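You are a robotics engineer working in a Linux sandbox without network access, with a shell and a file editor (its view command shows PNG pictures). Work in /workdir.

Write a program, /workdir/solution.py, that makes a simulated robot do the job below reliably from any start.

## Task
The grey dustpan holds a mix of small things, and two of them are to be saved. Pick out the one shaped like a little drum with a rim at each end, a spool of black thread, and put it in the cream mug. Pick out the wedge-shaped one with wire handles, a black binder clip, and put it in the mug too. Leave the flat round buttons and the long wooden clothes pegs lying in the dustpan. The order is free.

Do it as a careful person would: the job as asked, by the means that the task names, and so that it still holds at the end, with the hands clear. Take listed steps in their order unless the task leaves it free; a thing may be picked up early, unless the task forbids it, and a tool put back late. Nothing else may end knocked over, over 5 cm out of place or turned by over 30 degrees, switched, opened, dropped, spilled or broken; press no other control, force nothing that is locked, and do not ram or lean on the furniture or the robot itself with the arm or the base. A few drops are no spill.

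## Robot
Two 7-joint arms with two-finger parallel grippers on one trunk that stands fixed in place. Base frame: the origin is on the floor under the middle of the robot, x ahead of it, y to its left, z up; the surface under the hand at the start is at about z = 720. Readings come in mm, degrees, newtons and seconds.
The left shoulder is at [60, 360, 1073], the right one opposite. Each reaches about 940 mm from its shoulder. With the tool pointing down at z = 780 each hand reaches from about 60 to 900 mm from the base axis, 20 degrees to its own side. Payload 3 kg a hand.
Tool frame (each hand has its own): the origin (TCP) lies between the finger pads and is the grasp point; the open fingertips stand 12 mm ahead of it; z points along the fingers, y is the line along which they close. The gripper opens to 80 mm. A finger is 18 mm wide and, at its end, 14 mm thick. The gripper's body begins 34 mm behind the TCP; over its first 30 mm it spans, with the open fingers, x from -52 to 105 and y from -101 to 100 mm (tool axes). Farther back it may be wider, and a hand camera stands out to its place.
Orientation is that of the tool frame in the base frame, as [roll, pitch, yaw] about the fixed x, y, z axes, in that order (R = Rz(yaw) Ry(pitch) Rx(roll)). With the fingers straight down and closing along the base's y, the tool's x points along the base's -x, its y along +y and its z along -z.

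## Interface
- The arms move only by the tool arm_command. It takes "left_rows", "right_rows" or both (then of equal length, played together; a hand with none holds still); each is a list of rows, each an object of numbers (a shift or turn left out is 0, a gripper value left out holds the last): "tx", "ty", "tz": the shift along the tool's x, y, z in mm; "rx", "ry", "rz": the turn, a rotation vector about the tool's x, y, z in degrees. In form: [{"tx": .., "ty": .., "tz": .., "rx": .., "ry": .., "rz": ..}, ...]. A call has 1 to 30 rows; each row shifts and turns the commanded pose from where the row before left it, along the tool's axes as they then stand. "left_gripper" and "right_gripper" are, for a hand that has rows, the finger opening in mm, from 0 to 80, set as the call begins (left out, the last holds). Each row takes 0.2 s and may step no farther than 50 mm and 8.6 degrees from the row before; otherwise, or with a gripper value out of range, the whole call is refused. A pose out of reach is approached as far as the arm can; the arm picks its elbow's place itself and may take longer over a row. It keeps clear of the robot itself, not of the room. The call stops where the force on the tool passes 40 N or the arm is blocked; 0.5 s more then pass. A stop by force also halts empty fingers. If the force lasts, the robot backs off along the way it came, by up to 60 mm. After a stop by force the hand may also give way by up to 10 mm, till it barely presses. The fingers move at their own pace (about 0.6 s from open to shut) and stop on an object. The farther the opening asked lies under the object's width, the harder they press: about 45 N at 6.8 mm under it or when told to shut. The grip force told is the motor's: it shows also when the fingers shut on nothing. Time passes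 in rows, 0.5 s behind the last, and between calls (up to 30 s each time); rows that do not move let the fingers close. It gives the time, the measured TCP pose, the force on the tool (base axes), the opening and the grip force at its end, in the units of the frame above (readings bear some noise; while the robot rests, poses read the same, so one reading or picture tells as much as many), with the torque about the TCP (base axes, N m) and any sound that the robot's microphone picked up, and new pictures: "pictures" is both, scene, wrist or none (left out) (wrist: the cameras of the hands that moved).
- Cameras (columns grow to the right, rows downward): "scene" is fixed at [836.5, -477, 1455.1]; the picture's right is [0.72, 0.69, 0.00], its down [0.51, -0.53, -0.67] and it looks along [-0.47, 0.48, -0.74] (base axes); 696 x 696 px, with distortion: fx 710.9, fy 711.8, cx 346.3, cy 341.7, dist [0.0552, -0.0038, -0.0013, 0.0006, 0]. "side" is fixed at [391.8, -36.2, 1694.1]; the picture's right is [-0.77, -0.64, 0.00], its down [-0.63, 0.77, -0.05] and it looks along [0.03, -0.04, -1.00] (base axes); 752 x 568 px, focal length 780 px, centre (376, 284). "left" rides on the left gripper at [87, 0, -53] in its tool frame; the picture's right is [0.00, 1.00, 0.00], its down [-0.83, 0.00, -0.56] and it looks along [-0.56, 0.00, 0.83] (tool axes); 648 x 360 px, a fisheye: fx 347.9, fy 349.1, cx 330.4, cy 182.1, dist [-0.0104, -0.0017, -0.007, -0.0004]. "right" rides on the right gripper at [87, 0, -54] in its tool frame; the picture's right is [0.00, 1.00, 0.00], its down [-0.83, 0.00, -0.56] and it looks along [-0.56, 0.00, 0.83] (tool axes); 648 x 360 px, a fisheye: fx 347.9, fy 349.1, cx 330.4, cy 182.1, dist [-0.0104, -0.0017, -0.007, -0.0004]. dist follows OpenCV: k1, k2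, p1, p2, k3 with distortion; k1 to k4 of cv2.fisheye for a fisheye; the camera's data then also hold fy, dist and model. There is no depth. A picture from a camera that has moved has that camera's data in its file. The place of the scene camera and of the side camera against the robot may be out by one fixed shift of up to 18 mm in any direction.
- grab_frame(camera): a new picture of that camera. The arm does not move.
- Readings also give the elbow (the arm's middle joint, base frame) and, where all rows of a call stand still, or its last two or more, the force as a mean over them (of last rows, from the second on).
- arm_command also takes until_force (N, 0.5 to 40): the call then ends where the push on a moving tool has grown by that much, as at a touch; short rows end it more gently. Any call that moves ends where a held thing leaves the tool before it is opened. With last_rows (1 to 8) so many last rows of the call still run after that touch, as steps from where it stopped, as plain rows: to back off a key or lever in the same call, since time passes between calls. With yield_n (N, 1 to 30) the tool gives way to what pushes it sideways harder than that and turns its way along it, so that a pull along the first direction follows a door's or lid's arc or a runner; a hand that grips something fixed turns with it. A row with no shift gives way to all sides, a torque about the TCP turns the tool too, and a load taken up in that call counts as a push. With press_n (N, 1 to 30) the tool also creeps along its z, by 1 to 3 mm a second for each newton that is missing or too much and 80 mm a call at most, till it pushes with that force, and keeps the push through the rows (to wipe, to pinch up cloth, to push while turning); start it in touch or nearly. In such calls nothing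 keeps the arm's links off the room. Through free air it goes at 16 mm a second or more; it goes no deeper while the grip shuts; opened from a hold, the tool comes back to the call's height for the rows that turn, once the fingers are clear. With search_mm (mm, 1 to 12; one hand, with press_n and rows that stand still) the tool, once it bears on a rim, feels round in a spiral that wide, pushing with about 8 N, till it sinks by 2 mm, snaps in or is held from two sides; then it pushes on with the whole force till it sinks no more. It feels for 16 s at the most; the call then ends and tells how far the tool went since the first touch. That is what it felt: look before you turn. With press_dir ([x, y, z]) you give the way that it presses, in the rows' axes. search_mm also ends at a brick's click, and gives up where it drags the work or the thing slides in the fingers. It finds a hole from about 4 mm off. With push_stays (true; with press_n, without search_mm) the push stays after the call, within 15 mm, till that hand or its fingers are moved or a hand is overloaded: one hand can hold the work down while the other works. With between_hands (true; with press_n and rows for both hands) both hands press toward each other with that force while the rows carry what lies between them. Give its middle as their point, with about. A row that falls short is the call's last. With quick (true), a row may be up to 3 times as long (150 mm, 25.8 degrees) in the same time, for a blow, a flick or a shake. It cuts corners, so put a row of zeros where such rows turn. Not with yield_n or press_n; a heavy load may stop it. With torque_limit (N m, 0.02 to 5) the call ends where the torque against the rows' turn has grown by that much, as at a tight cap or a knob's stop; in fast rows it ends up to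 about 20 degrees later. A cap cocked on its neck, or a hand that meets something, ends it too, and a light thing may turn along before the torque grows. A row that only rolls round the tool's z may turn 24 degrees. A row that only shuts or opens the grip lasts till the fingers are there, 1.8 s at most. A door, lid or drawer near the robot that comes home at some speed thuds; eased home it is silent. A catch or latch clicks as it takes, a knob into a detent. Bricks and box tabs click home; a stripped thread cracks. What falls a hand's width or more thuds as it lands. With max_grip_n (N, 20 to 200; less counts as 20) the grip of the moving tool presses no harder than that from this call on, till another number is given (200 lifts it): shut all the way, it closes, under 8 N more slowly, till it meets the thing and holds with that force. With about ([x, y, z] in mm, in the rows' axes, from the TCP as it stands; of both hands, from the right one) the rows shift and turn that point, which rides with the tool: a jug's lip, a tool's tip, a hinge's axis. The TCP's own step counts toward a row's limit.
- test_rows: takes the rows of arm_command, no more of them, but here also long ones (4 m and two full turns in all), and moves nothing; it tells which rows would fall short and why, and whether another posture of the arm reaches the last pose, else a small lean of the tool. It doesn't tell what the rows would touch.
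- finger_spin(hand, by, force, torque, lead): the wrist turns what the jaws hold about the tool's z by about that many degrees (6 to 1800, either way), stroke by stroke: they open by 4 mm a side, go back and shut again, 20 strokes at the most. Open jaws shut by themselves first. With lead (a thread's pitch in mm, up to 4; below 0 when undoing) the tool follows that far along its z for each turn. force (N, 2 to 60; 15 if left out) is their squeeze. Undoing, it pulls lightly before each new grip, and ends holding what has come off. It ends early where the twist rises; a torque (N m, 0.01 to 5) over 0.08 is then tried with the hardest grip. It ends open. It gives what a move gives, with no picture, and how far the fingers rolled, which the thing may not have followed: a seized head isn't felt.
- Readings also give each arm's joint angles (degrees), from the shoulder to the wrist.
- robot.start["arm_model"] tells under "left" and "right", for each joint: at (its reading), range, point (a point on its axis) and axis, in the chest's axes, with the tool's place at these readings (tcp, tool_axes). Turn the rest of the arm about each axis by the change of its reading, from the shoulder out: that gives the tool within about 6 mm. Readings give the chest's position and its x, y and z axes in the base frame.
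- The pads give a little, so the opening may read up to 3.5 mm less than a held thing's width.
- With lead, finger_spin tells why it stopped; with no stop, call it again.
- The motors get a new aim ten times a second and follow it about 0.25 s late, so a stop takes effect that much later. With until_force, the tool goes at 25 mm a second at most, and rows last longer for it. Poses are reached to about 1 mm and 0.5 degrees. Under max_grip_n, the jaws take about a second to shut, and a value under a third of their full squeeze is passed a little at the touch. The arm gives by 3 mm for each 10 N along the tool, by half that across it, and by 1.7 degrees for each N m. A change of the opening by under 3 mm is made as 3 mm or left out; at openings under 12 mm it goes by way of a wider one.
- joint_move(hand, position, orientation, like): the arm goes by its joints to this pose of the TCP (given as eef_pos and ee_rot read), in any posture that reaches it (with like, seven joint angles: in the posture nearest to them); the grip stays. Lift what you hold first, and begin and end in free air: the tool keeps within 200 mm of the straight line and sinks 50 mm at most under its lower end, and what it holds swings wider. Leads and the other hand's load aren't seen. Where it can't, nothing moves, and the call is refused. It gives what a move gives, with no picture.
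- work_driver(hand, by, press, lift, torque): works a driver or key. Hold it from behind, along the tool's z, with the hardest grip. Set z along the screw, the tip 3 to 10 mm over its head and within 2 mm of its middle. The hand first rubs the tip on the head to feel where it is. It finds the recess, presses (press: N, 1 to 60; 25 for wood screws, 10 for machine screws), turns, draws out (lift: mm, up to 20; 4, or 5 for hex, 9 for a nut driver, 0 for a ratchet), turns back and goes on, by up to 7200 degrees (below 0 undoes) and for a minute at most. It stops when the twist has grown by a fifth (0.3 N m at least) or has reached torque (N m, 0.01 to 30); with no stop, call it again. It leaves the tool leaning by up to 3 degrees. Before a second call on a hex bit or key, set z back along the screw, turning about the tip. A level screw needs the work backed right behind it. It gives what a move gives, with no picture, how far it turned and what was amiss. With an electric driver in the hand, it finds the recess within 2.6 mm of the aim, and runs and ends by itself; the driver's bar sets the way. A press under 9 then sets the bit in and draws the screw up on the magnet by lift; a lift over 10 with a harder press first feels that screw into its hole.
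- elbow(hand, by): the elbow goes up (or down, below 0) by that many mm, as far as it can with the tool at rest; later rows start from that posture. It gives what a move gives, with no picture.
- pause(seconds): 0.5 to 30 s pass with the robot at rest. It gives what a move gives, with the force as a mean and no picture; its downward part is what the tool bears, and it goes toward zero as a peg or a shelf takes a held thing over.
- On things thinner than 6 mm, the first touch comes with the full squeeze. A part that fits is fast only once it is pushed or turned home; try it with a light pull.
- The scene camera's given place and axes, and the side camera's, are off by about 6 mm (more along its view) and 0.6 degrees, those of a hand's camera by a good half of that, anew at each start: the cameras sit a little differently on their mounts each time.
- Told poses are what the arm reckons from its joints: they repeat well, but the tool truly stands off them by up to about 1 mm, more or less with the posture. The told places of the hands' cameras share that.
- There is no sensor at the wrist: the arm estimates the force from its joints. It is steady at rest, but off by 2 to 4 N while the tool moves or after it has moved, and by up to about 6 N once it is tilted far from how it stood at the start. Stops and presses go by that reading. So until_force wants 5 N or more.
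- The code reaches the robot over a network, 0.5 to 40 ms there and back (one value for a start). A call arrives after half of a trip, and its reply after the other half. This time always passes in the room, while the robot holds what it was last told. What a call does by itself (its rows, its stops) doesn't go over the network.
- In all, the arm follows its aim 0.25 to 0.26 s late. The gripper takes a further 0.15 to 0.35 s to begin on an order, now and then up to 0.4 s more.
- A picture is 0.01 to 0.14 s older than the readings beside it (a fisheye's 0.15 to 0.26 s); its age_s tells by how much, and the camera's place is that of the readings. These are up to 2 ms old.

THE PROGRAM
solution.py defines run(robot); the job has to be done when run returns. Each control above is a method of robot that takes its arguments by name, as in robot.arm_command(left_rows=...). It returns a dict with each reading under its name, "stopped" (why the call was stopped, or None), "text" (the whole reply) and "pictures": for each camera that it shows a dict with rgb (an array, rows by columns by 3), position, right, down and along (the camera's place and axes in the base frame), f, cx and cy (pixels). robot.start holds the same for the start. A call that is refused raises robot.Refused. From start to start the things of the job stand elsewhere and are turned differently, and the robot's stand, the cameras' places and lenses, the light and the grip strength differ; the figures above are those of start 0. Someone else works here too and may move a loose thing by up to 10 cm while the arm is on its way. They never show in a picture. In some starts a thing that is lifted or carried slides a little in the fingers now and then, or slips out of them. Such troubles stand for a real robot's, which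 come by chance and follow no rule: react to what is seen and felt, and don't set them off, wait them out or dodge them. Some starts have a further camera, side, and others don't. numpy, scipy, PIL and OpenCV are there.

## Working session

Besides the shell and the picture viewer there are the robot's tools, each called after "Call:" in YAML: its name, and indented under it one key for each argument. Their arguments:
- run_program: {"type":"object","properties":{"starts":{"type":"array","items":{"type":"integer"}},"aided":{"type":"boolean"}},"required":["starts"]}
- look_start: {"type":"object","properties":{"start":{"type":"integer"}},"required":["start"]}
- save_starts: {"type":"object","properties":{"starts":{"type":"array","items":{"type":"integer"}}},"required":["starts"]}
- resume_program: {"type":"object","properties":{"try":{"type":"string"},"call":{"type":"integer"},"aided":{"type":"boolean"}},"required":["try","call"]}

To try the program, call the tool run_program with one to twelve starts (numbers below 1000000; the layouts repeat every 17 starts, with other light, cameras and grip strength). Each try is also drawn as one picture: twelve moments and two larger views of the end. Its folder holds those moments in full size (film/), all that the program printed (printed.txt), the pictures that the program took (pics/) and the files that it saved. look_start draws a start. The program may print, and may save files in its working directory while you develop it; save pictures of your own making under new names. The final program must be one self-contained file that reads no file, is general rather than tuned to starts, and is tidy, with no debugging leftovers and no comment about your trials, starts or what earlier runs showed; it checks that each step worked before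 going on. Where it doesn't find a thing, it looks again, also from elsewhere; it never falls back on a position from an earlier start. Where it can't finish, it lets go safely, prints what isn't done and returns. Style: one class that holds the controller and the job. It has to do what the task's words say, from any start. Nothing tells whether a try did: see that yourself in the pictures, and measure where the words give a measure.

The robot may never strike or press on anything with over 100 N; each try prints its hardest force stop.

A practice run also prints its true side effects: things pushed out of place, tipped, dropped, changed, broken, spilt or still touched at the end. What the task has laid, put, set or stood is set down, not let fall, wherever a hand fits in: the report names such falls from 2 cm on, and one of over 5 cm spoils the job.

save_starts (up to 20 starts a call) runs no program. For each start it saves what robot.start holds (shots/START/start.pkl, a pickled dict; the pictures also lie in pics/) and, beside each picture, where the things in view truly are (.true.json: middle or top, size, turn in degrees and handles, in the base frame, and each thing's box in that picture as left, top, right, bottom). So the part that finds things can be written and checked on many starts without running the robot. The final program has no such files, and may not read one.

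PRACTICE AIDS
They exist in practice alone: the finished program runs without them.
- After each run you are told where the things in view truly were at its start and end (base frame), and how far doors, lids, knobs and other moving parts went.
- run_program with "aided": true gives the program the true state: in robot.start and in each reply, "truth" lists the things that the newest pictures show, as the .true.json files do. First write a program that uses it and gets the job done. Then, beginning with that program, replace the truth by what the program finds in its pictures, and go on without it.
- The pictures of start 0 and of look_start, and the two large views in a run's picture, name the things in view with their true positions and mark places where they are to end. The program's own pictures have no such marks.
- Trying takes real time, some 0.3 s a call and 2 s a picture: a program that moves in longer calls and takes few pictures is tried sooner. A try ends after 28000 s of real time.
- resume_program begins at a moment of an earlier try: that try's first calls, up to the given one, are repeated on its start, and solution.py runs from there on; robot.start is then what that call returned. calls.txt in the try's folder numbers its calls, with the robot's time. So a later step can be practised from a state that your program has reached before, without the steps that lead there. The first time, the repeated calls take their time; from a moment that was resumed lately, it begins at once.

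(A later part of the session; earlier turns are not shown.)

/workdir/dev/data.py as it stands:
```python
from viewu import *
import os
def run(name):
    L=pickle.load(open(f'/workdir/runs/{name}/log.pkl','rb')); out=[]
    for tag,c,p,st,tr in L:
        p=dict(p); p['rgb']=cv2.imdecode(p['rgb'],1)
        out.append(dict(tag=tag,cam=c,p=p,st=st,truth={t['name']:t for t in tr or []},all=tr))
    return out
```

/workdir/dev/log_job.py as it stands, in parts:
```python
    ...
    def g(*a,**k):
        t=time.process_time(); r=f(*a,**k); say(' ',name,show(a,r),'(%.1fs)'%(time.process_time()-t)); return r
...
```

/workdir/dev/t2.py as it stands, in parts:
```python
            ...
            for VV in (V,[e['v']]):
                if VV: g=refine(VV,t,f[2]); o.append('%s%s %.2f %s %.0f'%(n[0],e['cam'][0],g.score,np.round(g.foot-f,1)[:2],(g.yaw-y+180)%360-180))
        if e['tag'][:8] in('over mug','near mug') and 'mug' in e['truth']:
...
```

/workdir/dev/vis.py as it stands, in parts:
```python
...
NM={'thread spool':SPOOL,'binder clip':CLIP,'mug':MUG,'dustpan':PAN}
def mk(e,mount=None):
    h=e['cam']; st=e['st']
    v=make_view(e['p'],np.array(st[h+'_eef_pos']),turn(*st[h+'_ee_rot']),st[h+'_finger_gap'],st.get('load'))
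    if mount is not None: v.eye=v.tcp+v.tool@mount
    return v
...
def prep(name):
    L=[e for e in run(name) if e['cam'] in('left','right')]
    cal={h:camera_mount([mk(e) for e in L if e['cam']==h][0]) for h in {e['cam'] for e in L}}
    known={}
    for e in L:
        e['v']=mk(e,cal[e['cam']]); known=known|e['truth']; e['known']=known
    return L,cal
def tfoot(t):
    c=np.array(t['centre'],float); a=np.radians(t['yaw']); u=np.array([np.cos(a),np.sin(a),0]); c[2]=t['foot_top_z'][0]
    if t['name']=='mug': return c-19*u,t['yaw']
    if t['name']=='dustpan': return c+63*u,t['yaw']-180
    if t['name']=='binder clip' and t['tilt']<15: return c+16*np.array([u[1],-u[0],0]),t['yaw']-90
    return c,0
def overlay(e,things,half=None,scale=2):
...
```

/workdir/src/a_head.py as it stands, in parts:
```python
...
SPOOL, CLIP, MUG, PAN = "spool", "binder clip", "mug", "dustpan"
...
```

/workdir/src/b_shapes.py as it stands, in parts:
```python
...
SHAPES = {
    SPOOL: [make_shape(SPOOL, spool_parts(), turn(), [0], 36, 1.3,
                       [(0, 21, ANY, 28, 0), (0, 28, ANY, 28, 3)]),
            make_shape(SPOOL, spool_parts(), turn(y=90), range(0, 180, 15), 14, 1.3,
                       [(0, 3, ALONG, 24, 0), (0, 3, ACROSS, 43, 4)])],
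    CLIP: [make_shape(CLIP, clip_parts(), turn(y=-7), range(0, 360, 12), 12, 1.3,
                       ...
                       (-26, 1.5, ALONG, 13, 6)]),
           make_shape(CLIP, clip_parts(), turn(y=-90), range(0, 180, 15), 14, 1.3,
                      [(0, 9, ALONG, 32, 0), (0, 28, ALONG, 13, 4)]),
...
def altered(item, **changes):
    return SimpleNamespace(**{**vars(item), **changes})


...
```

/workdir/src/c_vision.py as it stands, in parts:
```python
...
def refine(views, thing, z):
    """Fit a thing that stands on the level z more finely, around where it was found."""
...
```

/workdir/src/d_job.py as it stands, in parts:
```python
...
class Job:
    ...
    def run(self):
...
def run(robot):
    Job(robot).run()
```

View /workdir/dev/m.png

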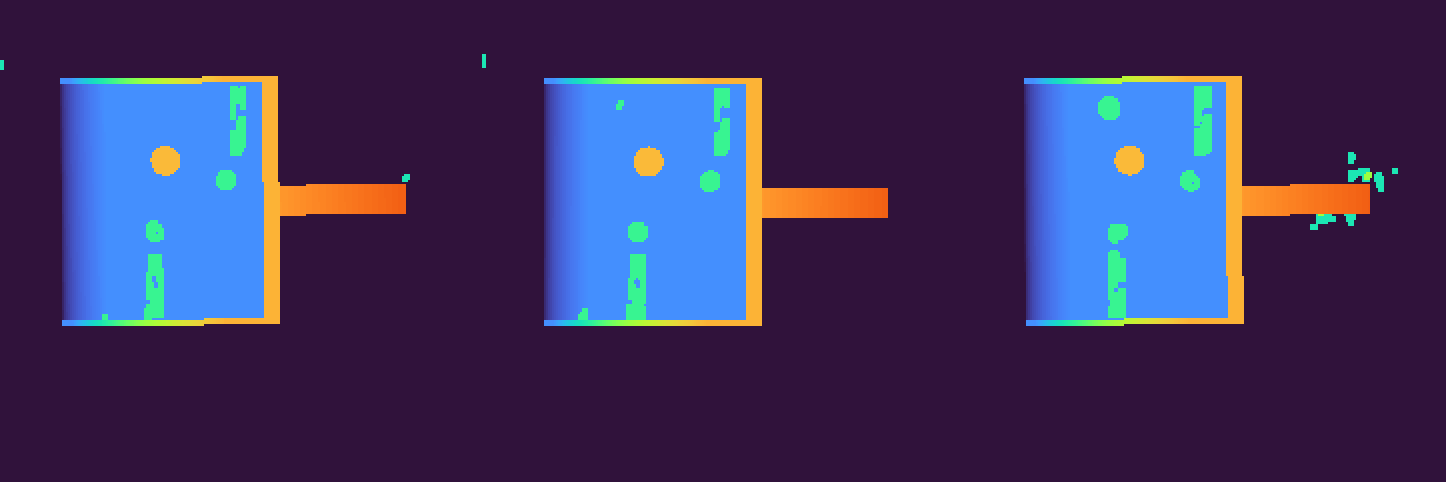

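Call:
run_program:
  starts: [10,11,4,7]
  aided: true

```text
start 10: the program ran to its end; ended at 1274 s after 439 calls; force stops 0; side effects: none; picture: runs/007_start10/film.png
truly, at the start (base frame, mm): thread spool middle [590.0, 110.0, 745.0], turned 90.0 degrees; mug middle [628.0, -225.0, 767.0], turned 144.0 degrees; binder clip middle [650.0, 190.0, 732.0], turned 90.0 degrees; clothes peg middle [580.0, 231.0, 729.0], turned 90.0 degrees; marker pen middle [400.0, -240.0, 729.0], turned 102.0 degrees; dustpan middle [658.0, 150.0, 752.0], turned -180.0 degrees; button middle [580.0, 180.0, 726.0], turned 90.0 degrees; button middle [650.0, 130.0, 725.0], turned 90.0 degrees; tape dispenser middle [390.0, -50.0, 756.0], turned 82.0 degrees; clothes peg middle [660.0, 70.0, 728.0], turned 90.0 degrees; button middle [570.0, 60.0, 726.0], turned 90.0 degrees
truly, at the end (base frame, mm): thread spool middle [577.0, 117.0, 746.0], turned 87.0 degrees; mug middle [628.0, -225.0, 767.0], turned 144.0 degrees; binder clip middle [389.0, 186.0, 745.0], turned 42.0 degrees; marker pen middle [400.0, -240.0, 729.0], turned 102.0 degrees; clothes peg middle [580.0, 231.0, 729.0], turned 90.0 degrees
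truly, parts that move: M pouch zip pull turns from 0 (shut) to 175 (open) degrees: -0 at the start, -0 to -0 on the way, -0 at the end; M pouch zip slider slides from 191 (shut) to 0 (open) mm: 0 at the start, 0 to 0 on the way, 0 at the end
Trying again: the binder clip slipped out of the fingers.
Trying again: the binder clip slipped out of the fingers.
Trying again: the binder clip isn't where it was.
Trying again: the binder clip isn't where it was.
Trying again: the binder clip isn't where it was.
Trying again: the binder clip isn't where it was.
Trying again: the binder clip isn't where it was.
Trying again: the binder clip isn't where it was.
Trying again: the binder clip isn't where it was.
Trying again: the binder clip isn't where it was.
Trying again: the binder clip isn't where it was.
Trying again: the binder clip isn't where it was.
Trying again: the binder clip isn't where it was.
Trying again: the binder clip isn't where it was.
Trying again: the fingers missed the spool.
Trying again: the fingers missed the spool.
Trying again: the fingers missed the spool.
Trying again: the fingers missed the spool.
Trying again: the fingers missed the spool.
Trying again: the fingers missed the spool.
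Trying again: the fingers missed the spool.
Trying again: the fingers missed the spool.
Trying again: the fingers missed the spool.
Trying again: the fingers missed the spool.
Trying again: the fingers missed the spool.
Trying again: the fingers missed the spool.
Trying again: the fingers missed the spool.
Trying again: the fingers missed the spool.
Not done: the binder clip has not been seen in the mug.
Not done: the spool has not been seen in the mug.
time 1274 pictures 160 cpu 297

start 11: the program ran to its end; ended at 1304 s after 478 calls; force stops 0; side effects: none; picture: runs/007_start11/film.png
truly, at the start (base frame, mm): thread spool middle [590.0, 60.0, 745.0], turned 90.0 degrees; mug middle [629.0, -105.0, 767.0], turned -99.0 degrees; binder clip middle [650.0, 140.0, 732.0], turned 90.0 degrees; clothes peg middle [580.0, 181.0, 729.0], turned 90.0 degrees; tape dispenser middle [390.0, -100.0, 756.0], turned 82.0 degrees; button middle [580.0, 130.0, 726.0], turned 90.0 degrees; marker pen middle [400.0, -290.0, 729.0], turned 102.0 degrees; dustpan middle [658.0, 100.0, 752.0], turned 180.0 degrees; button middle [650.0, 80.0, 725.0], turned 90.0 degrees; button middle [570.0, 10.0, 726.0], turned 90.0 degrees; clothes peg middle [660.0, 20.0, 728.0], turned 90.0 degrees
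truly, at the end (base frame, mm): thread spool middle [527.0, -343.0, 734.0], turned 50.0 degrees; mug middle [629.0, -105.0, 767.0], turned -99.0 degrees; binder clip middle [650.0, 140.0, 732.0], turned 90.0 degrees; marker pen middle [400.0, -290.0, 729.0], turned 102.0 degrees
truly, parts that move: M pouch zip pull turns from 0 (shut) to 175 (open) degrees: -0 at the start, -0 to -0 on the way, -0 at the end; M pouch zip slider slides from 191 (shut) to 0 (open) mm: 0 at the start, 0 to 0 on the way, 0 at the end; L pouch zip pull turns from 0 (shut) to 175 (open) degrees: -0 at the start, -0 to -0 on the way, -0 at the end; L pouch zip slider slides from 191 (shut) to 0 (open) mm: 0 at the start, 0 to 0 on the way, 0 at the end
Trying again: the binder clip has moved.
Trying again: the binder clip has moved.
Trying again: the binder clip has moved.
Trying again: the binder clip has moved.
Trying again: the binder clip has moved.
Trying again: the binder clip has moved.
Trying again: the binder clip has moved.
Trying again: the binder clip has moved.
Trying again: the binder clip has moved.
Trying again: the binder clip has moved.
Trying again: the binder clip has moved.
Trying again: the binder clip has moved.
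Trying again: the binder clip has moved.
Trying again: the binder clip has moved.
Trying again: the fingers missed the spool.
Trying again: the fingers missed the spool.
Trying again: the fingers missed the spool.
Trying again: the fingers missed the spool.
Trying again: the spool slipped out of the fingers.
Trying again: the spool has moved.
Trying again: the spool has moved.
Trying again: the spool has moved.
Trying again: the spool has moved.
Trying again: the spool has moved.
Trying again: the spool has moved.
Trying again: the spool has moved.
Trying again: the spool has moved.
Trying again: the spool has moved.
Not done: the binder clip has not been seen in the mug.
Not done: the spool has not been seen in the mug.
time 1304 pictures 196 cpu 322

start 4: the program ran to its end; ended at 1319 s after 477 calls; force stops 0; side effects: none; picture: runs/007_start4/film.png
truly, at the start (base frame, mm): thread spool middle [540.0, 110.0, 745.0], turned 90.0 degrees; mug middle [750.0, -96.0, 767.0], turned 87.0 degrees; binder clip middle [600.0, 190.0, 732.0], turned 90.0 degrees; clothes peg middle [530.0, 231.0, 729.0], turned 90.0 degrees; dustpan middle [608.0, 150.0, 752.0], turned -180.0 degrees; button middle [530.0, 180.0, 726.0], turned 90.0 degrees; button middle [600.0, 130.0, 725.0], turned 90.0 degrees; clothes peg middle [610.0, 70.0, 728.0], turned 90.0 degrees; marker pen middle [350.0, -240.0, 729.0], turned 102.0 degrees; button middle [520.0, 60.0, 726.0], turned 90.0 degrees; tape dispenser middle [340.0, -50.0, 756.0], turned 82.0 degrees
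truly, at the end (base frame, mm): thread spool middle [495.0, 122.0, 746.0], turned 88.0 degrees; mug middle [750.0, -96.0, 767.0], turned 87.0 degrees; binder clip middle [490.0, -112.0, 745.0], turned 101.0 degrees; marker pen middle [350.0, -240.0, 729.0], turned 102.0 degrees; clothes peg middle [530.0, 231.0, 729.0], turned 90.0 degrees; button middle [530.0, 180.0, 726.0], turned 90.0 degrees
truly, parts that move: M pouch zip pull turns from 0 (shut) to 175 (open) degrees: -0 at the start, -0 to -0 on the way, -0 at the end; M pouch zip slider slides from 191 (shut) to 0 (open) mm: 0 at the start, 0 to 0 on the way, 0 at the end; L pouch zip pull turns from 0 (shut) to 175 (open) degrees: -0 at the start, -0 to -0 on the way, -0 at the end; L pouch zip slider slides from 191 (shut) to 0 (open) mm: 0 at the start, 0 to 0 on the way, 0 at the end
Trying again: the binder clip has moved.
Trying again: the binder clip slipped out of the fingers.
Trying again: the binder clip slipped out of the fingers.
Trying again: the binder clip isn't where it was.
Trying again: the binder clip isn't where it was.
Trying again: the binder clip isn't where it was.
Trying again: the binder clip isn't where it was.
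Trying again: the binder clip isn't where it was.
Trying again: the binder clip isn't where it was.
Trying again: the binder clip isn't where it was.
Trying again: the binder clip isn't where it was.
Trying again: the binder clip isn't where it was.
Trying again: the binder clip isn't where it was.
Trying again: the binder clip isn't where it was.
Trying again: the fingers missed the spool.
Trying again: the fingers missed the spool.
Trying again: the fingers missed the spool.
Trying again: the fingers missed the spool.
Trying again: the fingers missed the spool.
Trying again: the fingers missed the spool.
Trying again: the fingers missed the spool.
Trying again: the fingers missed the spool.
Trying again: the fingers missed the spool.
Trying again: the fingers missed the spool.
Trying again: the fingers missed the spool.
Trying again: the fingers missed the spool.
Trying again: the fingers missed the spool.
Trying again: the fingers missed the spool.
Not done: the binder clip has not been seen in the mug.
Not done: the spool has not been seen in the mug.
time 1319 pictures 177 cpu 277

start 7: the program ran to its end; ended at 1031 s after 400 calls; force stops 0; side effects: none; picture: runs/007_start7/film.png
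truly, at the start (base frame, mm): thread spool middle [590.0, 110.0, 745.0], turned 90.0 degrees; mug middle [606.0, -231.0, 767.0], turned -60.0 degrees; binder clip middle [650.0, 190.0, 732.0], turned 90.0 degrees; marker pen middle [400.0, -240.0, 729.0], turned 102.0 degrees; clothes peg middle [580.0, 231.0, 729.0], turned 90.0 degrees; button middle [580.0, 180.0, 726.0], turned 90.0 degrees; tape dispenser middle [390.0, -50.0, 756.0], turned 82.0 degrees; dustpan middle [658.0, 150.0, 752.0], turned -180.0 degrees; button middle [650.0, 130.0, 725.0], turned 90.0 degrees; button middle [570.0, 60.0, 726.0], turned 90.0 degrees; clothes peg middle [660.0, 70.0, 728.0], turned 90.0 degrees
truly, at the end (base frame, mm): thread spool middle [642.0, 102.0, 745.0], turned 104.0 degrees; mug middle [606.0, -231.0, 767.0], turned -60.0 degrees; binder clip middle [595.0, -213.0, 735.0], turned 78.0 degrees; marker pen middle [400.0, -240.0, 729.0], turned 102.0 degrees; clothes peg middle [580.0, 231.0, 729.0], turned 90.0 degrees
truly, parts that move: M pouch zip pull turns from 0 (shut) to 175 (open) degrees: -0 at the start, -0 to -0 on the way, -0 at the end; M pouch zip slider slides from 191 (shut) to 0 (open) mm: 0 at the start, 0 to 0 on the way, 0 at the end; L pouch zip pull turns from 0 (shut) to 175 (open) degrees: -0 at the start, -0 to -0 on the way, -0 at the end; L pouch zip slider slides from 191 (shut) to 0 (open) mm: 0 at the start, 0 to 0 on the way, 0 at the end
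Trying again: the binder clip has moved.
Trying again: the binder clip has moved.
Trying again: the mug has moved.
Trying again: the mug has moved.
Trying again: the mug has moved.
Trying again: the mug has moved.
Trying again: the mug has moved.
Trying again: the mug has moved.
Trying again: the binder clip slipped out of the fingers.
Trying again: the fingers missed the spool.
Trying again: the fingers missed the spool.
Trying again: the fingers missed the spool.
Trying again: the fingers missed the spool.
Trying again: the fingers missed the spool.
Trying again: the fingers missed the spool.
Trying again: the fingers missed the spool.
Trying again: the fingers missed the spool.
Trying again: the fingers missed the spool.
Trying again: the fingers missed the spool.
Trying again: the fingers missed the spool.
Trying again: the fingers missed the spool.
Trying again: the fingers missed the spool.
Trying again: the fingers missed the spool.
Not done: the spool has not been seen in the mug.
time 1031 pictures 141 cpu 162
```

```bash
cd /workdir/runs && cut -c1-190 007_start10/log.txt | head -120 | grep -v 'move.*err 0\.[0-9] 0\.[0-9] gap \(79\|80\)' | head -100
```

```text
4.9   camera_mount [ 85.02770652   0.47402999 -57.71476103] (0.2s)
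8.8   identify dustpan views [0, 1] half 165 -> dustpan0 [593.4 149.6 720. ] yaw 0 score 0.80 (2.2s)
8.8   identify mug views [0, 1] half 165 -> None (1.5s)
8.8   identify spool views [0, 1] half 165 -> spool0 [590.1 108.6 723.5] yaw 0 score 0.69 (3.0s)
8.8   identify binder clip views [0, 1] half 165 -> binder clip0 [664.7 189.5 723.5] yaw 0 score 0.47 (10.7s)
29.5 left move [ 430.  470. 1050.] 0 0.0 err 2.3 0.6 gap 80.1 F [-0.9, 0.6, -1.5]  
32.5   camera_mount [ 84.50963014  -4.20240097 -55.14485248] (0.2s)
36.2   identify mug views [2, 3] half 165 -> mug0 [ 642.1 -239.   720. ] yaw 143 score 0.76 (1.8s)
41.4 right move [ 430. -470. 1050.] 0 0.0 err 1.2 0.3 gap 80.1 F [0.4, 0.3, -1.3]  
45.3 left move [664.7 189.5 885. ] -106 0.0 err 2.3 0.3 gap 80.1 F [-1.2, 0.4, -0.5]  
54.6   identify binder clip views [4, 5, 6] half 25 -> binder clip0 [665.9 189.  723.5] yaw 0 score 0.44 (2.6s)
54.6 GRASP {'hand': 'left', 'tcp': [666.9, 189.0, 738.0], 'yaw': 0.4, 'pitch': 0, 'width': 32, 'opening': 46, 'cost': 0.4}
59.1 left move [666.9 189.  885. ] 0 0 err 0.7 0.1 gap 46.0 F [-1.9, 0.1, -0.3]  
64.4 left move [666.9 189.  783. ] 0 0 err 1.2 0.1 gap 46.0 F [-1.1, 0.7, -0.2]  
64.4   confirm view 7 binder clip0 [665.9 189.  723.5] yaw 0 score 0.44 -> binder clip0 [664.7 190.2 723.5] yaw 0 score 0.47 (0.1s)
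67.7 left move [666.3 189.6 738. ] 0 0 err 0.9 0.1 gap 46.0 F [-0.1, 0.7, 0.2]  
72.9 left move [665.9 189.9 885. ] None 0.0 err 0.7 0.0 gap 31.2 F [-0.4, 0.2, -1.7]  
72.9   choose_release None (0.0s)
76.1 left move [455.3  -4.5 967.4] 6 -14 err 0.7 0.3 gap 31.2 F [0.0, 0.5, -0.7]  
79.7 left move [495.5  44.7 967.4] -84 -14 err 1.0 0.3 gap 31.2 F [-1.5, -0.7, -1.0]  
79.7   free_spot [450. 150.] (0.0s)
82.7 left move [450.9 149.5 885. ] -28 0 err 0.9 0.4 gap 30.9 F [-1.5, -0.1, -0.8]  
89.5 left move [452.  148.9 885. ] None 0.0 err 0.2 0.0 gap 0.0 F [-1.1, 0.0, -0.8]  
95.8   identify dustpan views [10, 11] half 110 -> dustpan0 [593.9 151.6 720. ] yaw 0 score 0.72 (1.7s)
95.8   identify spool views [10, 11] half 110 -> spool0 [592.1 108.9 723.5] yaw 0 score 0.49 (1.9s)
95.8   identify binder clip views [10, 11] half 165 -> binder clip0 [407.6 164.2 720. ] yaw 315 score 0.62 (10.4s)
113.2 left move [ 430.  470. 1050.] 0 0.0 err 1.1 0.1 gap 80.1 F [-0.7, -0.4, -0.4]  
127.5   identify binder clip views [12, 13, 14] half 25 -> binder clip0 [409.9 163.3 720. ] yaw 315 score 0.41 (2.1s)
127.5 GRASP {'hand': 'right', 'tcp': [410.6, 162.6, 734.5], 'yaw': 135.3, 'pitch': 0, 'width': 32, 'opening': 46, 'cost': 0.6}
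132.8 right move [410.6 162.6 885. ] 135 0 err 0.6 0.3 gap 46.0 F [0.3, 0.1, 1.1]  
138.4 right move [410.6 162.6 779.5] 135 0 err 0.7 0.3 gap 46.0 F [0.9, 1.6, -0.2]  
138.4   confirm view 15 binder clip0 [409.9 163.3 720. ] yaw 315 score 0.41 -> binder clip0 [411.  163.4 720. ] yaw 314 score 0.68 (0.1s)
141.6 right move [411.1 162.6 734.5] 135 0 err 1.0 0.4 gap 46.0 F [-0.4, 1.2, -0.1]  
149.1 right move [411.9 161.6 885. ] None 0.0 err 0.2 0.0 gap 0.0 F [-0.4, -1.2, 0.0]  
153.7 right move [ 430. -470. 1050.] 0 0.0 err 1.0 0.2 gap 0.0 F [-1.2, 0.1, 0.5]  
159.9 left move [399.8 204.8 967.4] -74 -14 err 1.1 0.3 gap 80.1 F [-1.6, -0.7, -1.0]  
159.9   identify dustpan views [16, 17] half 110 -> dustpan0 [594.2 151.9 720. ] yaw 0 score 0.67 (1.8s)
159.9   identify spool views [16, 17] half 110 -> spool0 [592.7 108.7 723.5] yaw 0 score 0.48 (1.3s)
159.9   identify binder clip views [16, 17] half 165 -> binder clip1 [379.2  -3.9 720. ] yaw 0 score 0.42 (8.7s)
175.3 left move [ 430.  470. 1050.] 0 0.0 err 1.0 0.2 gap 80.1 F [-1.3, -0.1, -0.5]  
180.0 right move [379.2  -3.9 885. ] 138 0.0 err 1.3 0.3 gap 79.8 F [0.0, 0.2, 0.1]  
185.8 right move [379.2  -3.9 885. ] -42 0.0 err 1.5 0.1 gap 79.8 F [-1.1, 0.5, -0.7]  
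189.4 right move [379.2  -3.9 885. ] 48 0.0 err 1.0 0.2 gap 79.8 F [-0.7, 0.1, -0.4]  
189.4   identify binder clip views [18, 19, 20] half 25 -> None (1.8s)
194.0 right move [334.4  -6.4 967.4] 3 -14 err 1.0 0.3 gap 79.8 F [1.2, 0.4, 0.3]  
197.6   identify binder clip views [21, 22] half 165 -> binder clip1 [373.  -36.2 720. ] yaw 167 score 0.39 (8.6s)
218.3 right move [373.  -36.2 885. ] 46 0.0 err 1.7 0.3 gap 79.8 F [-0.1, -0.8, -0.4]  
218.3   identify binder clip views [23, 24, 25] half 25 -> None (1.8s)
226.4   identify binder clip views [26, 27] half 165 -> binder clip1 [372.9 -36.1 720. ] yaw 169 score 0.39 (9.7s)
248.3   identify binder clip views [28, 29, 30] half 25 -> None (1.8s)
256.4   identify binder clip views [31, 32] half 165 -> binder clip0 [501.5  40.6 721.1] yaw 272 score 0.39 (9.8s)
274.6 right move [501.5  40.6 885. ] -48 0.0 err 1.0 0.2 gap 79.8 F [0.6, 0.7, 0.1]  
278.1 right move [501.5  40.6 885. ] 42 0.0 err 1.3 0.5 gap 79.8 F [-0.6, -0.6, 0.5]  
278.1   identify binder clip views [33, 34, 35] half 25 -> None (1.8s)
283.9 right move [ 430. -470. 1050.] 0 0.0 err 2.7 0.2 gap 79.8 F [0.8, 0.3, 0.7]  
287.1 left move [457.2  33.4 967.4] 9 -14 err 1.2 0.4 gap 80.1 F [-0.7, 0.9, -0.1]  
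290.6   identify dustpan views [36, 37] half 110 -> dustpan0 [592.8 151.  720. ] yaw 1 score 0.73 (1.6s)
290.6   identify spool views [36, 37] half 110 -> spool0 [590.1 110.8 723.5] yaw 0 score 0.68 (1.8s)
290.6   identify binder clip views [36, 37] half 165 -> None (9.0s)
310.6 left move [602.1 181.1 967.4] -66 -14 err 1.1 0.3 gap 80.1 F [-1.2, -0.1, -1.8]  
310.6   identify dustpan views [38, 39] half 110 -> dustpan0 [593.2 149.7 720. ] yaw 0 score 0.80 (1.6s)
310.6   identify spool views [38, 39] half 110 -> spool0 [590.  108.7 723.5] yaw 0 score 0.66 (1.4s)
310.6   identify binder clip views [38, 39] half 165 -> binder clip1 [687.6 252.8 723.5] yaw 3 score 0.40 (8.5s)
324.5 left move [687.6 252.8 885. ] -100 0.0 err 1.0 0.2 gap 80.1 F [-0.7, 0.6, -0.7]  
330.2 left move [687.6 252.8 885. ] 80 0.0 err 1.0 0.3 gap 80.1 F [-1.5, -0.4, -1.3]  
333.8   identify binder clip views [40, 41, 42] half 25 -> None (1.8s)
341.9   identify dustpan views [43, 44] half 110 -> dustpan0 [593.5 149.4 720. ] yaw -0 score 0.77 (1.6s)
341.9   identify spool views [43, 44] half 110 -> spool0 [589.8 107.6 723.5] yaw 0 score 0.74 (1.6s)
341.9   identify binder clip views [43, 44] half 165 -> binder clip1 [692.4 179.5 723.5] yaw 0 score 0.42 (8.7s)
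366.1 left move [692.4 179.5 885. ] -16 0.0 err 1.0 0.3 gap 80.1 F [-0.2, 0.7, -0.6]  
366.1   identify binder clip views [45, 46, 47] half 25 -> None (1.7s)
374.2   identify dustpan views [48, 49] half 110 -> dustpan0 [593.5 150.  720. ] yaw -0 score 0.78 (1.6s)
374.2   identify spool views [48, 49] half 110 -> spool0 [590.  107.9 723.5] yaw 0 score 0.66 (1.4s)
374.2   identify binder clip views [48, 49] half 165 -> binder clip1 [692.6 181.1 723.5] yaw -1 score 0.39 (8.6s)
397.9   identify binder clip views [50, 51, 52] half 25 -> None (2.0s)
406.3 left move [670.7 220.3 967.4] -61 -14 err 1.3 0.2 gap 80.1 F [-1.7, -0.7, -1.5]  
406.3   identify dustpan views [53, 54] half 110 -> dustpan0 [593.4 150.  720. ] yaw 0 score 0.78 (2.0s)
406.3   identify spool views [53, 54] half 110 -> spool0 [589.9 108.  723.5] yaw 0 score 0.66 (1.5s)
406.3   identify binder clip views [53, 54] half 165 -> binder clip1 [692.5 181.3 723.5] yaw -1 score 0.39 (9.5s)
431.4   identify binder clip views [55, 56, 57] half 25 -> None (1.9s)
```

```bash
cd /workdir/runs && grep -n 'GRASP.*28\|confirm.*spool' -A3 007_start10/log.txt | cut -c1-190 | head -24; grep 'confirm' 007_start11/log.txt | cut -c1-160 | sed -n '1,3p;15,30p'; grep 'confirm.*mug' 007_start7/log.txt | cut -c1-160; grep -c OFF 007*/log.txt
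```

```text
162:578.9 GRASP {'hand': 'right', 'tcp': [590.4, 109.2, 756.5], 'yaw': 45.0, 'pitch': 0, 'width': 28, 'opening': 42, 'cost': 0.2}
163-582.0 right move [590.4 109.2 885. ] 45 0 err 0.5 0.3 gap 41.9 F [-0.6, -0.2, 0.9]  
164-586.5 right move [590.4 109.2 801.5] 45 0 err 0.5 0.3 gap 41.9 F [0.2, 0.2, -0.7]  
165:586.5   confirm view 81 spool0 [590.4 109.2 723.5] yaw 0 score 0.59 -> spool0 [590.2 109.1 723.5] yaw 0 score 0.74 (0.0s)
166-589.7 right move [590.3 109.1 756.5] 45 0 err 0.6 0.3 gap 41.9 F [0.0, -0.9, -0.6]  
167-596.9 right move [590.5 109.1 885. ] None 0.0 err 0.6 0.0 gap 41.6 F [-0.4, 0.5, 0.6]  
168-601.2 right move [ 430. -470. 1050.] 0 0.0 err 1.2 0.2 gap 41.6 F [-0.6, 0.5, -0.7]  
--
178:630.2 GRASP {'hand': 'right', 'tcp': [594.4, 105.1, 756.5], 'yaw': 75.0, 'pitch': 0, 'width': 28, 'opening': 42, 'cost': 0.2}
179-634.0 right move [594.4 105.1 885. ] 75 0 err 0.2 0.4 gap 41.6 F [0.7, -1.2, -0.1]  
180-638.5 right move [594.4 105.1 801.5] 75 0 err 0.3 0.2 gap 41.6 F [-0.6, 1.1, 0.5]  
181:638.5   confirm view 87 spool0 [594.4 105.1 723.5] yaw 0 score 0.62 -> spool0 [594.7 105.  723.5] yaw 0 score 0.77 (0.0s)
182-641.5 right move [594.6 105.  756.5] 75 0 err 0.5 0.2 gap 41.6 F [-0.8, -0.2, 0.7]  
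183-648.7 right move [594.7 105.1 885. ] None 0.0 err 1.0 0.0 gap 41.6 F [0.3, 0.4, 0.2]  
184-653.2 right move [ 430. -470. 1050.] 0 0.0 err 2.3 0.3 gap 41.6 F [0.4, 0.2, 0.2]  
--
194:682.2 GRASP {'hand': 'right', 'tcp': [592.6, 106.8, 756.5], 'yaw': 105.0, 'pitch': 0, 'width': 28, 'opening': 42, 'cost': 0.4}
195-686.5 right move [592.6 106.8 885. ] 105 0 err 0.6 0.1 gap 41.6 F [-0.3, 0.0, 0.1]  
196-691.0 right move [592.6 106.8 801.5] 105 0 err 0.6 0.3 gap 41.6 F [0.0, 0.0, 1.2]  
197:691.0   confirm view 93 spool0 [592.6 106.8 723.5] yaw 0 score 0.60 -> spool0 [592.8 106.9 723.5] yaw 0 score 0.75 (0.0s)
198-694.2 right move [592.7 106.8 756.5] 105 0 err 0.5 0.2 gap 41.6 F [0.5, 0.1, -0.2]  
199-701.4 right move [593. 107. 885.] None 0.0 err 0.5 0.0 gap 41.6 F [-0.6, 1.1, -0.5]  
200-705.7 right move [ 430. -470. 1050.] 0 0.0 err 0.2 0.1 gap 41.6 F [-0.6, 0.4, -0.4]  
--
66.2   confirm view 7 binder clip0 [665.2 138.4 723.5] yaw -1 score 0.48 -> None (0.1s)
110.0   confirm view 13 binder clip0 [664.9 140.5 723.5] yaw 1 score 0.49 -> None (0.2s)
153.3   confirm view 19 binder clip0 [664.7 140.7 723.5] yaw 1 score 0.49 -> None (0.1s)
638.8   confirm view 89 spool0 [589.6  60.5 723.5] yaw 0 score 0.69 -> spool0 [589.7  60.3 723.5] yaw 0 score 0.75 (0.0s)
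691.1   confirm view 95 spool0 [584.9  63.3 723.5] yaw 0 score 0.68 -> spool0 [585.2  63.5 723.5] yaw 0 score 0.72 (0.0s)
745.7   confirm view 101 spool0 [588.2  58.3 723.5] yaw 0 score 0.69 -> spool0 [588.6  57.9 723.5] yaw 0 score 0.80 (0.0s)
800.3   confirm view 107 spool0 [592.4  62.6 723.5] yaw 0 score 0.68 -> spool0 [592.6  62.2 723.5] yaw 0 score 0.75 (0.0s)
853.2   confirm view 113 spool0 [598.   64.4 723.5] yaw 0 score 0.66 -> spool0 [598.   64.7 723.5] yaw 0 score 0.73 (0.0s)
863.9   confirm view 114 mug0 [632.1 -89.  720. ] yaw 120 score 0.42 -> mug0 [631.6 -86.7 720. ] yaw 90 score 0.44 (0.2s)
867.4   confirm view 115 mug0 [631.6 -86.7 720. ] yaw 90 score 0.44 -> None (0.1s)
951.8   confirm view 131 spool1 [ 527.  -342.4  720. ] yaw 139 score 0.52 -> None (0.1s)
994.7   confirm view 139 spool1 [ 527.1 -342.4  720. ] yaw 139 score 0.52 -> None (0.1s)
1038.1   confirm view 147 spool1 [ 527.2 -342.3  720. ] yaw 139 score 0.53 -> None (0.2s)
1083.4   confirm view 155 spool1 [ 527.3 -342.2  720. ] yaw 139 score 0.55 -> None (0.1s)
1126.8   confirm view 163 spool1 [ 527.5 -342.   720. ] yaw 139 score 0.53 -> None (0.1s)
1169.5   confirm view 171 spool1 [ 527.5 -342.3  720. ] yaw 139 score 0.54 -> None (0.1s)
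1211.9   confirm view 179 spool1 [ 527.4 -342.4  720. ] yaw 139 score 0.53 -> None (0.1s)
1254.7   confirm view 187 spool1 [ 527.3 -342.2  720. ] yaw 139 score 0.55 -> None (0.1s)
1298.0   confirm view 195 spool1 [ 527.4 -342.2  720. ] yaw 139 score 0.54 -> None (0.1s)
163.6   confirm view 20 mug0 [ 596.9 -217.1  720. ] yaw 303 score 0.69 -> mug0 [ 597. -216.  720.] yaw 304 score 0.55 (0.1s)
167.3   confirm view 21 mug0 [ 597. -216.  720.] yaw 304 score 0.55 -> None (0.0s)
188.2   confirm view 26 mug0 [ 598.7 -217.1  720. ] yaw 301 score 0.45 -> mug0 [ 596.6 -215.7  720. ] yaw 302 score 0.56 (0.1s)
191.7   confirm view 27 mug0 [ 596.6 -215.7  720. ] yaw 302 score 0.56 -> None (0.0s)
212.8   confirm view 32 mug0 [ 598.  -217.6  720. ] yaw 301 score 0.45 -> mug0 [ 596.7 -216.2  720. ] yaw 315 score 0.54 (0.1s)
216.2   confirm view 33 mug0 [ 596.7 -216.2  720. ] yaw 315 score 0.54 -> None (0.0s)
237.3   confirm view 38 mug0 [ 598.6 -217.9  720. ] yaw 301 score 0.44 -> mug0 [ 596.6 -215.9  720. ] yaw 318 score 0.55 (0.1s)
240.8   confirm view 39 mug0 [ 596.6 -215.9  720. ] yaw 318 score 0.55 -> None (0.0s)
261.8   confirm view 44 mug0 [ 598.2 -217.7  720. ] yaw 301 score 0.46 -> mug0 [ 596.4 -216.2  720. ] yaw 322 score 0.55 (0.1s)
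265.2   confirm view 45 mug0 [ 596.4 -216.2  720. ] yaw 322 score 0.55 -> None (0.0s)
286.1   confirm view 50 mug0 [ 598.3 -217.6  720. ] yaw 301 score 0.45 -> mug0 [ 596.7 -216.   720. ] yaw 303 score 0.54 (0.1s)
289.5   confirm view 51 mug0 [ 596.7 -216.   720. ] yaw 303 score 0.54 -> None (0.0s)
310.3   confirm view 56 mug0 [ 598.4 -217.6  720. ] yaw 301 score 0.45 -> mug0 [ 596.5 -216.2  720. ] yaw 309 score 0.54 (0.1s)
313.8   confirm view 57 mug0 [ 596.5 -216.2  720. ] yaw 309 score 0.54 -> None (0.0s)
325.9   confirm view 58 mug0 [ 596.5 -216.2  720. ] yaw 309 score 0.54 -> mug0 [ 596.  -216.2  720. ] yaw 298 score 0.70 (0.1s)
007_start10/log.txt:2
007_start11/log.txt:0
007_start4/log.txt:5
007_start7/log.txt:4
```

```bash
cd /workdir && sed -i 's/clip_parts(), turn(y=-90)/clip_parts(), turn(y=90)/' src/b_shapes.py && cd runs && head -c 3000 007_start10/calls.txt; echo; grep -h OFF 007*/log.txt | cut -c1-150; for s in 4 11; do grep -n 'gap 0.0' -B6 007_start$s/log.txt | cut -c1-170 | grep -v identify | head -32; echo; done
```

```text
1 2.8 s arm_command
2 4.9 s arm_command
3 4.9 s grab_frame
4 8.8 s arm_command
5 8.8 s grab_frame
6 29.5 s arm_command
7 32.5 s arm_command
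8 32.5 s grab_frame
9 36.2 s arm_command
10 36.2 s grab_frame
11 41.4 s arm_command
12 45.3 s arm_command
13 45.3 s grab_frame
14 51.0 s arm_command
15 51.1 s grab_frame
16 54.6 s arm_command
17 54.6 s grab_frame
18 59.1 s arm_command
19 64.4 s arm_command
20 64.4 s grab_frame
21 67.7 s arm_command
22 70.2 s arm_command
23 72.9 s arm_command
24 76.1 s arm_command
25 76.1 s grab_frame
26 79.7 s arm_command
27 79.7 s grab_frame
28 82.7 s arm_command
29 86.1 s arm_command
30 87.6 s pause
31 89.5 s arm_command
32 92.2 s arm_command
33 92.3 s grab_frame
34 95.8 s arm_command
35 95.8 s grab_frame
36 113.2 s arm_command
37 118.1 s arm_command
38 118.1 s grab_frame
39 123.9 s arm_command
40 123.9 s grab_frame
41 127.5 s arm_command
42 127.5 s grab_frame
43 132.8 s arm_command
44 138.4 s arm_command
45 138.4 s grab_frame
46 141.6 s arm_command
47 144.2 s arm_command
48 145.9 s arm_command
49 147.4 s pause
50 149.1 s arm_command
51 153.7 s arm_command
52 156.4 s arm_command
53 156.4 s grab_frame
54 159.9 s arm_command
55 160.0 s grab_frame
56 175.3 s arm_command
57 180.0 s arm_command
58 180.1 s grab_frame
59 185.8 s arm_command
60 185.8 s grab_frame
61 189.4 s arm_command
62 189.4 s grab_frame
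63 194.0 s arm_command
64 194.0 s grab_frame
65 197.6 s arm_command
66 197.6 s grab_frame
67 209.0 s arm_command
68 209.0 s grab_frame
69 214.7 s arm_command
70 214.7 s grab_frame
71 218.3 s arm_command
72 218.3 s grab_frame
73 222.9 s arm_command
74 222.9 s grab_frame
75 226.4 s arm_command
76 226.5 s grab_frame
77 238.9 s arm_command
78 238.9 s grab_frame
79 244.7 s arm_command
80 244.7 s grab_frame
81 248.3 s arm_command
82 248.3 s grab_frame
83 252.8 s arm_command
84 252.9 s grab_frame
85 256.4 s arm_command
86 256.4 s grab_frame
87 268.8 s arm_command
88 268.8 s grab_frame
89 274.6 s arm_command
90 274.6 s grab_frame
91 278.1 s arm_command
92 278.1 s grab_frame
93 283.9 s arm_command
94 287.1 s arm_command
95 287.1 s grab_frame
96 290.6 s arm_command
97 290.6 s grab_frame
98 307.1 s arm_command
99 307.1 s grab_frame
100 310.6 s arm_command
101 310.6 s grab_frame
102 324.5 s arm_command
103 324.5 s grab_frame
104 330.2 s arm_command
105 330.2 s grab_frame
106 333.8 s arm_command
107 333.8 s grab_frame
108 338.3 s arm_command
109 338.4 s grab_frame
110 341.9 s arm_command
111 341.9 s grab_frame
112 356.8 s arm_command
113 356.8 s grab_frame
114 362.6 s arm_command
115 362.6 s grab_frame
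116 366.1 s arm_command
117 366.2 s grab_frame
118 370.6 s arm_command
119 370.7 s grab_frame
120 374.2 s arm_command
121 374.2 s grab_frame
122 388.6 s arm_command
123 388.6 s grab_frame
124 394.4 s arm_command
125 394.4 s grab_frame
126 397.9 s arm_command
127 398.0 s grab_frame
128 402.7 s arm_command
129 402.8 s grab_frame
130 406.3 s arm_command
131 406.3 s grab_frame
132 422.0 s arm_command
133 422.0 s grab_frame
134 427.8 s arm_command

1119.8 right move [ 430. -470. 1050.] 0 0.0 err 3.7 0.4 gap 41.6 F [-0.3, -0.5, -0.8]  OFF
1188.8 right move [576.6 115.8 885. ] 133 0.0 err 3.1 0.4 gap 79.8 F [-0.4, 0.2, 0.2]  OFF
163.1 right move [ 430. -470. 1050.] 0 0.0 err 4.0 0.2 gap 46.0 F [-0.2, -0.5, 0.1]  OFF
820.7 right move [498.8 122.3 885. ] 138 0.0 err 3.1 0.2 gap 79.8 F [0.5, 1.5, -0.6]  OFF
852.7 right move [ 430. -470. 1050.] 0 0.0 err 3.8 0.5 gap 41.8 F [-0.3, 1.3, 0.5]  OFF
1268.5 right move [ 430. -470. 1050.] 0 0.0 err 3.6 0.4 gap 41.8 F [1.3, 0.6, -0.3]  OFF
1287.5 right move [494.2 120.2 885. ] 138 0.0 err 3.2 0.4 gap 79.8 F [-0.3, -0.5, -0.5]  OFF
289.5 left move [ 605.1 -225.   831.1] -47 8 err 3.8 0.6 gap 30.8 F [-1.2, -0.1, 6.7]  OFF
291.3 left move [ 605.7 -226.4  885. ] None 0.0 err 4.0 0.0 gap 30.8 F [-0.8, -0.4, 0.2]  OFF
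616.0 right move [ 430. -470. 1050.] 0 0.0 err 3.0 0.5 gap 41.6 F [-2.3, -1.0, -0.7]  OFF
877.4 right move [ 430. -470. 1050.] 0 0.0 err 3.3 0.6 gap 41.6 F [-1.1, 0.4, -1.1]  OFF
```

```bash
cd /workdir/dev && cat > show.py <<'E'
from vis import *
# usage: show.py run:idx ...
ims=[]; C={}
for a in sys.argv[1:]:
    r,i=a.split(':')
    if r not in C: C[r]=run(r)
    e=C[r][int(i)]; im=(255*(e['p']['rgb'][...,::-1]/255.)**.8).astype(np.uint8).copy(); cv2.putText(im,a+' '+e['tag'],(2,14),0,.5,(0,255,0),1); ims.append(im)
while len(ims)%3 and len(ims)>2: ims.append(ims[0]*0)
cv2.imwrite('m.png',np.vstack([np.hstack(ims[i:i+3]) for i in range(0,len(ims),3)]))
E
python3 show.py 007_start11:7 007_start11:131 007_start11:114 007_start11:115 007_start7:20 007_start7:21 007_start10:16 007_start10:17 007_start10:8
```

```text
(no output)
```

View /workdir/dev/m.png

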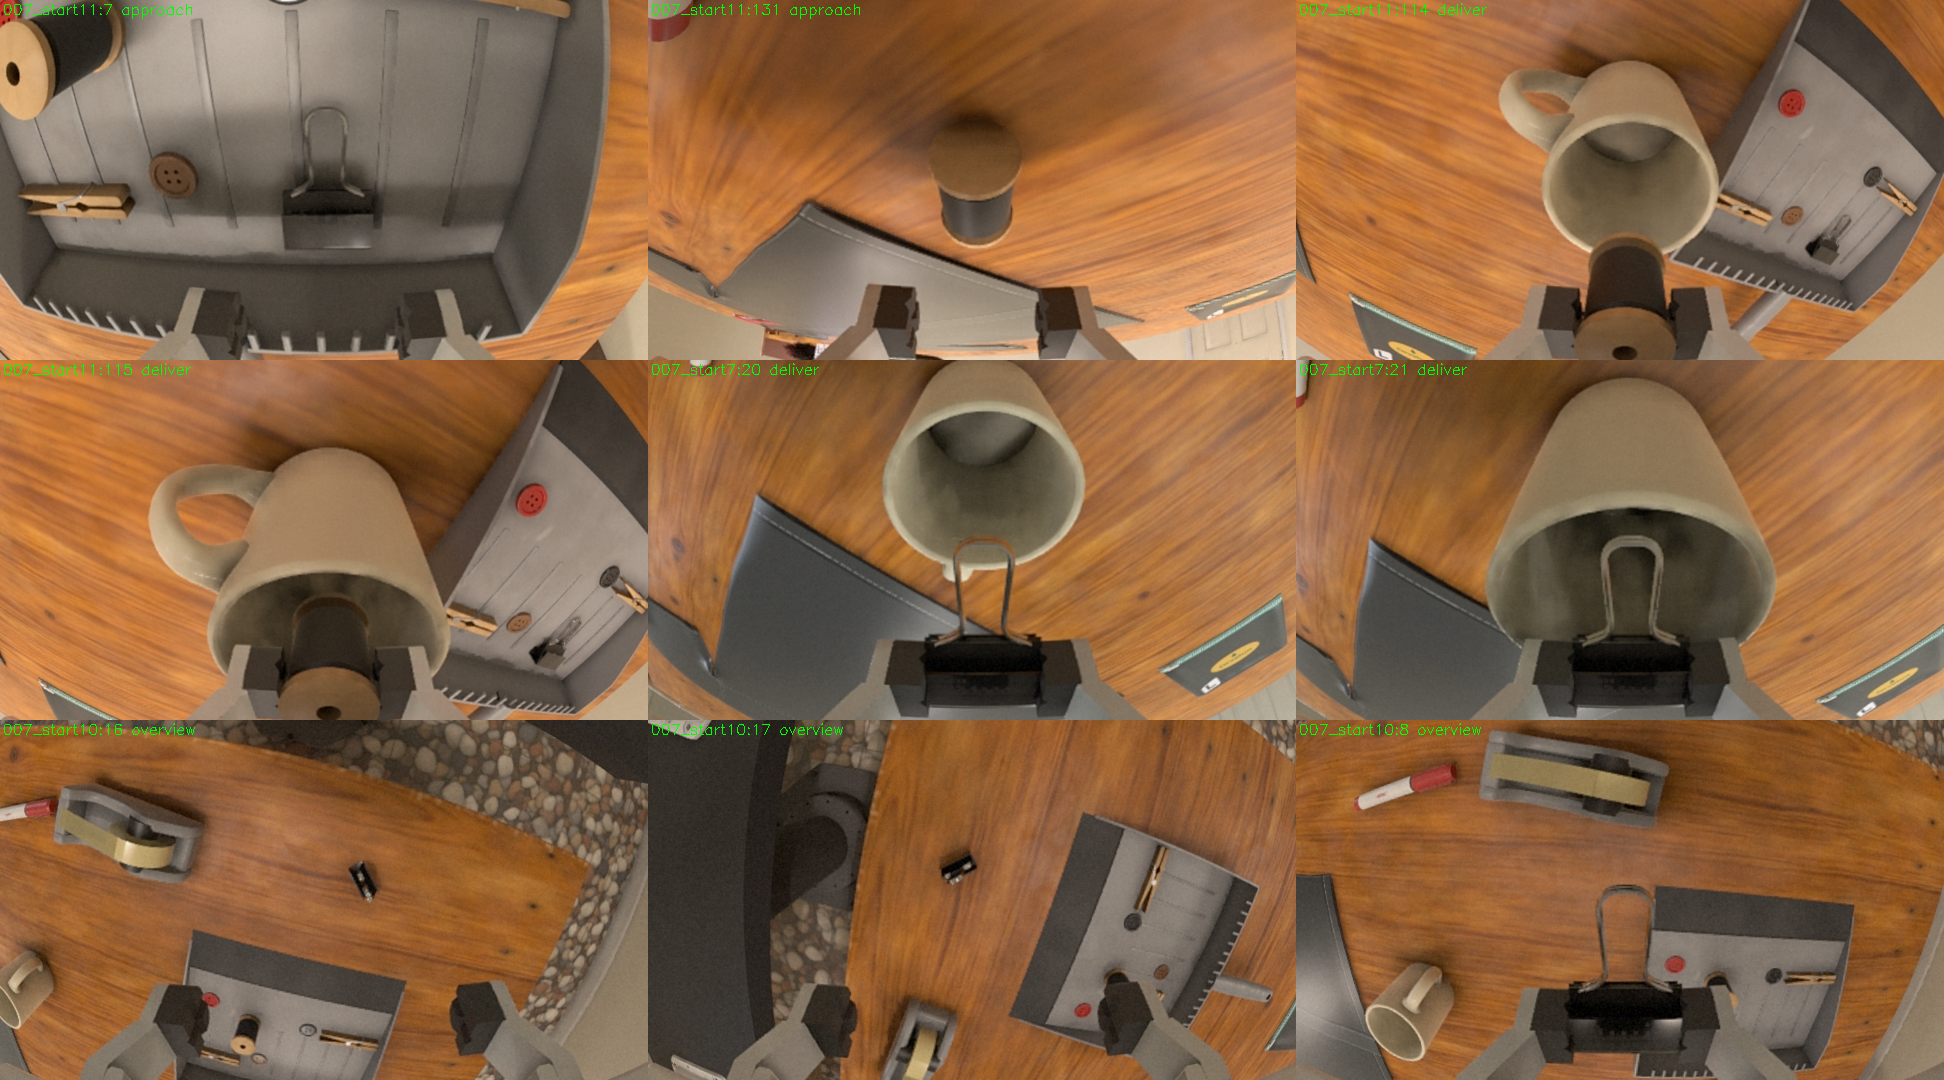

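```bash
cd /workdir/dev && cat >> vis.py <<'E'
def tthing(t):
    """truth -> thing"""
    n=NM[t['name']]; f,y=tfoot(t); k=0; f[2]=720 if f[2]<722 else 723.5
    if n==CLIP:
        if t['tilt']<25: f[:2]-=1.2*np.array([np.cos(np.radians(y)),np.sin(np.radians(y))])
        elif t['foot_top_z'][1]-t['foot_top_z'][0]>45: k,y=1,t['yaw']-90
        else: k,y=2,t['yaw']-90
    if n==SPOOL and t['tilt']>45: k,y=1,t['yaw']+90
    return SimpleNamespace(shape=SHAPES[n][k],foot=f,yaw=y,score=1,k=k)
def load(name):
    L=[e for e in run(name) if e['cam'] in('left','right')]
    if 'mount' not in L[0]['st']: return prep(name)[0]
    known={}
    for e in L:
        e['v']=mk(e,e['st']['mount']); known=known|e['truth']; e['known']=known
    return L
E
cat > t7.py <<'E'
from vis import *
ims=[];C={}
for r,i,n in (('007_start11',7,'binder clip'),('007_start11',4,'binder clip'),('007_start11',5,'binder clip'),('007_start10',15,'binder clip'),('007_start10',12,'binder clip'),('007_start10',13,'binder clip'),('007_start10',16,'binder clip'),('007_start10',17,'binder clip'),('007_start11',131,'thread spool'),('007_start11',128,'thread spool')):
    if r not in C: C[r]=load(r)
    e=C[r][i]; t=tthing(e['known'][n]); g=refine([e['v']],t,t.foot[2])
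    d=np.linalg.norm(e['v'].eye-t.foot); sc=round(d/45,1)
    a=overlay(e,[altered(t,shape=altered(t.shape,parts=[]))],190,sc); b=overlay(e,[t],190,sc)
    cv2.putText(a,'%.2f %s %.0f'%(g.score,np.round(g.foot-t.foot,1)[:2],g.yaw-t.yaw),(2,14),0,.5,(0,255,0),1); ims.append(np.vstack([a,b]))
cv2.imwrite('m.png',np.vstack([np.hstack(ims[:5]),np.hstack(ims[5:])]))
E
python3 t7.py
```

```text
(no output)
```

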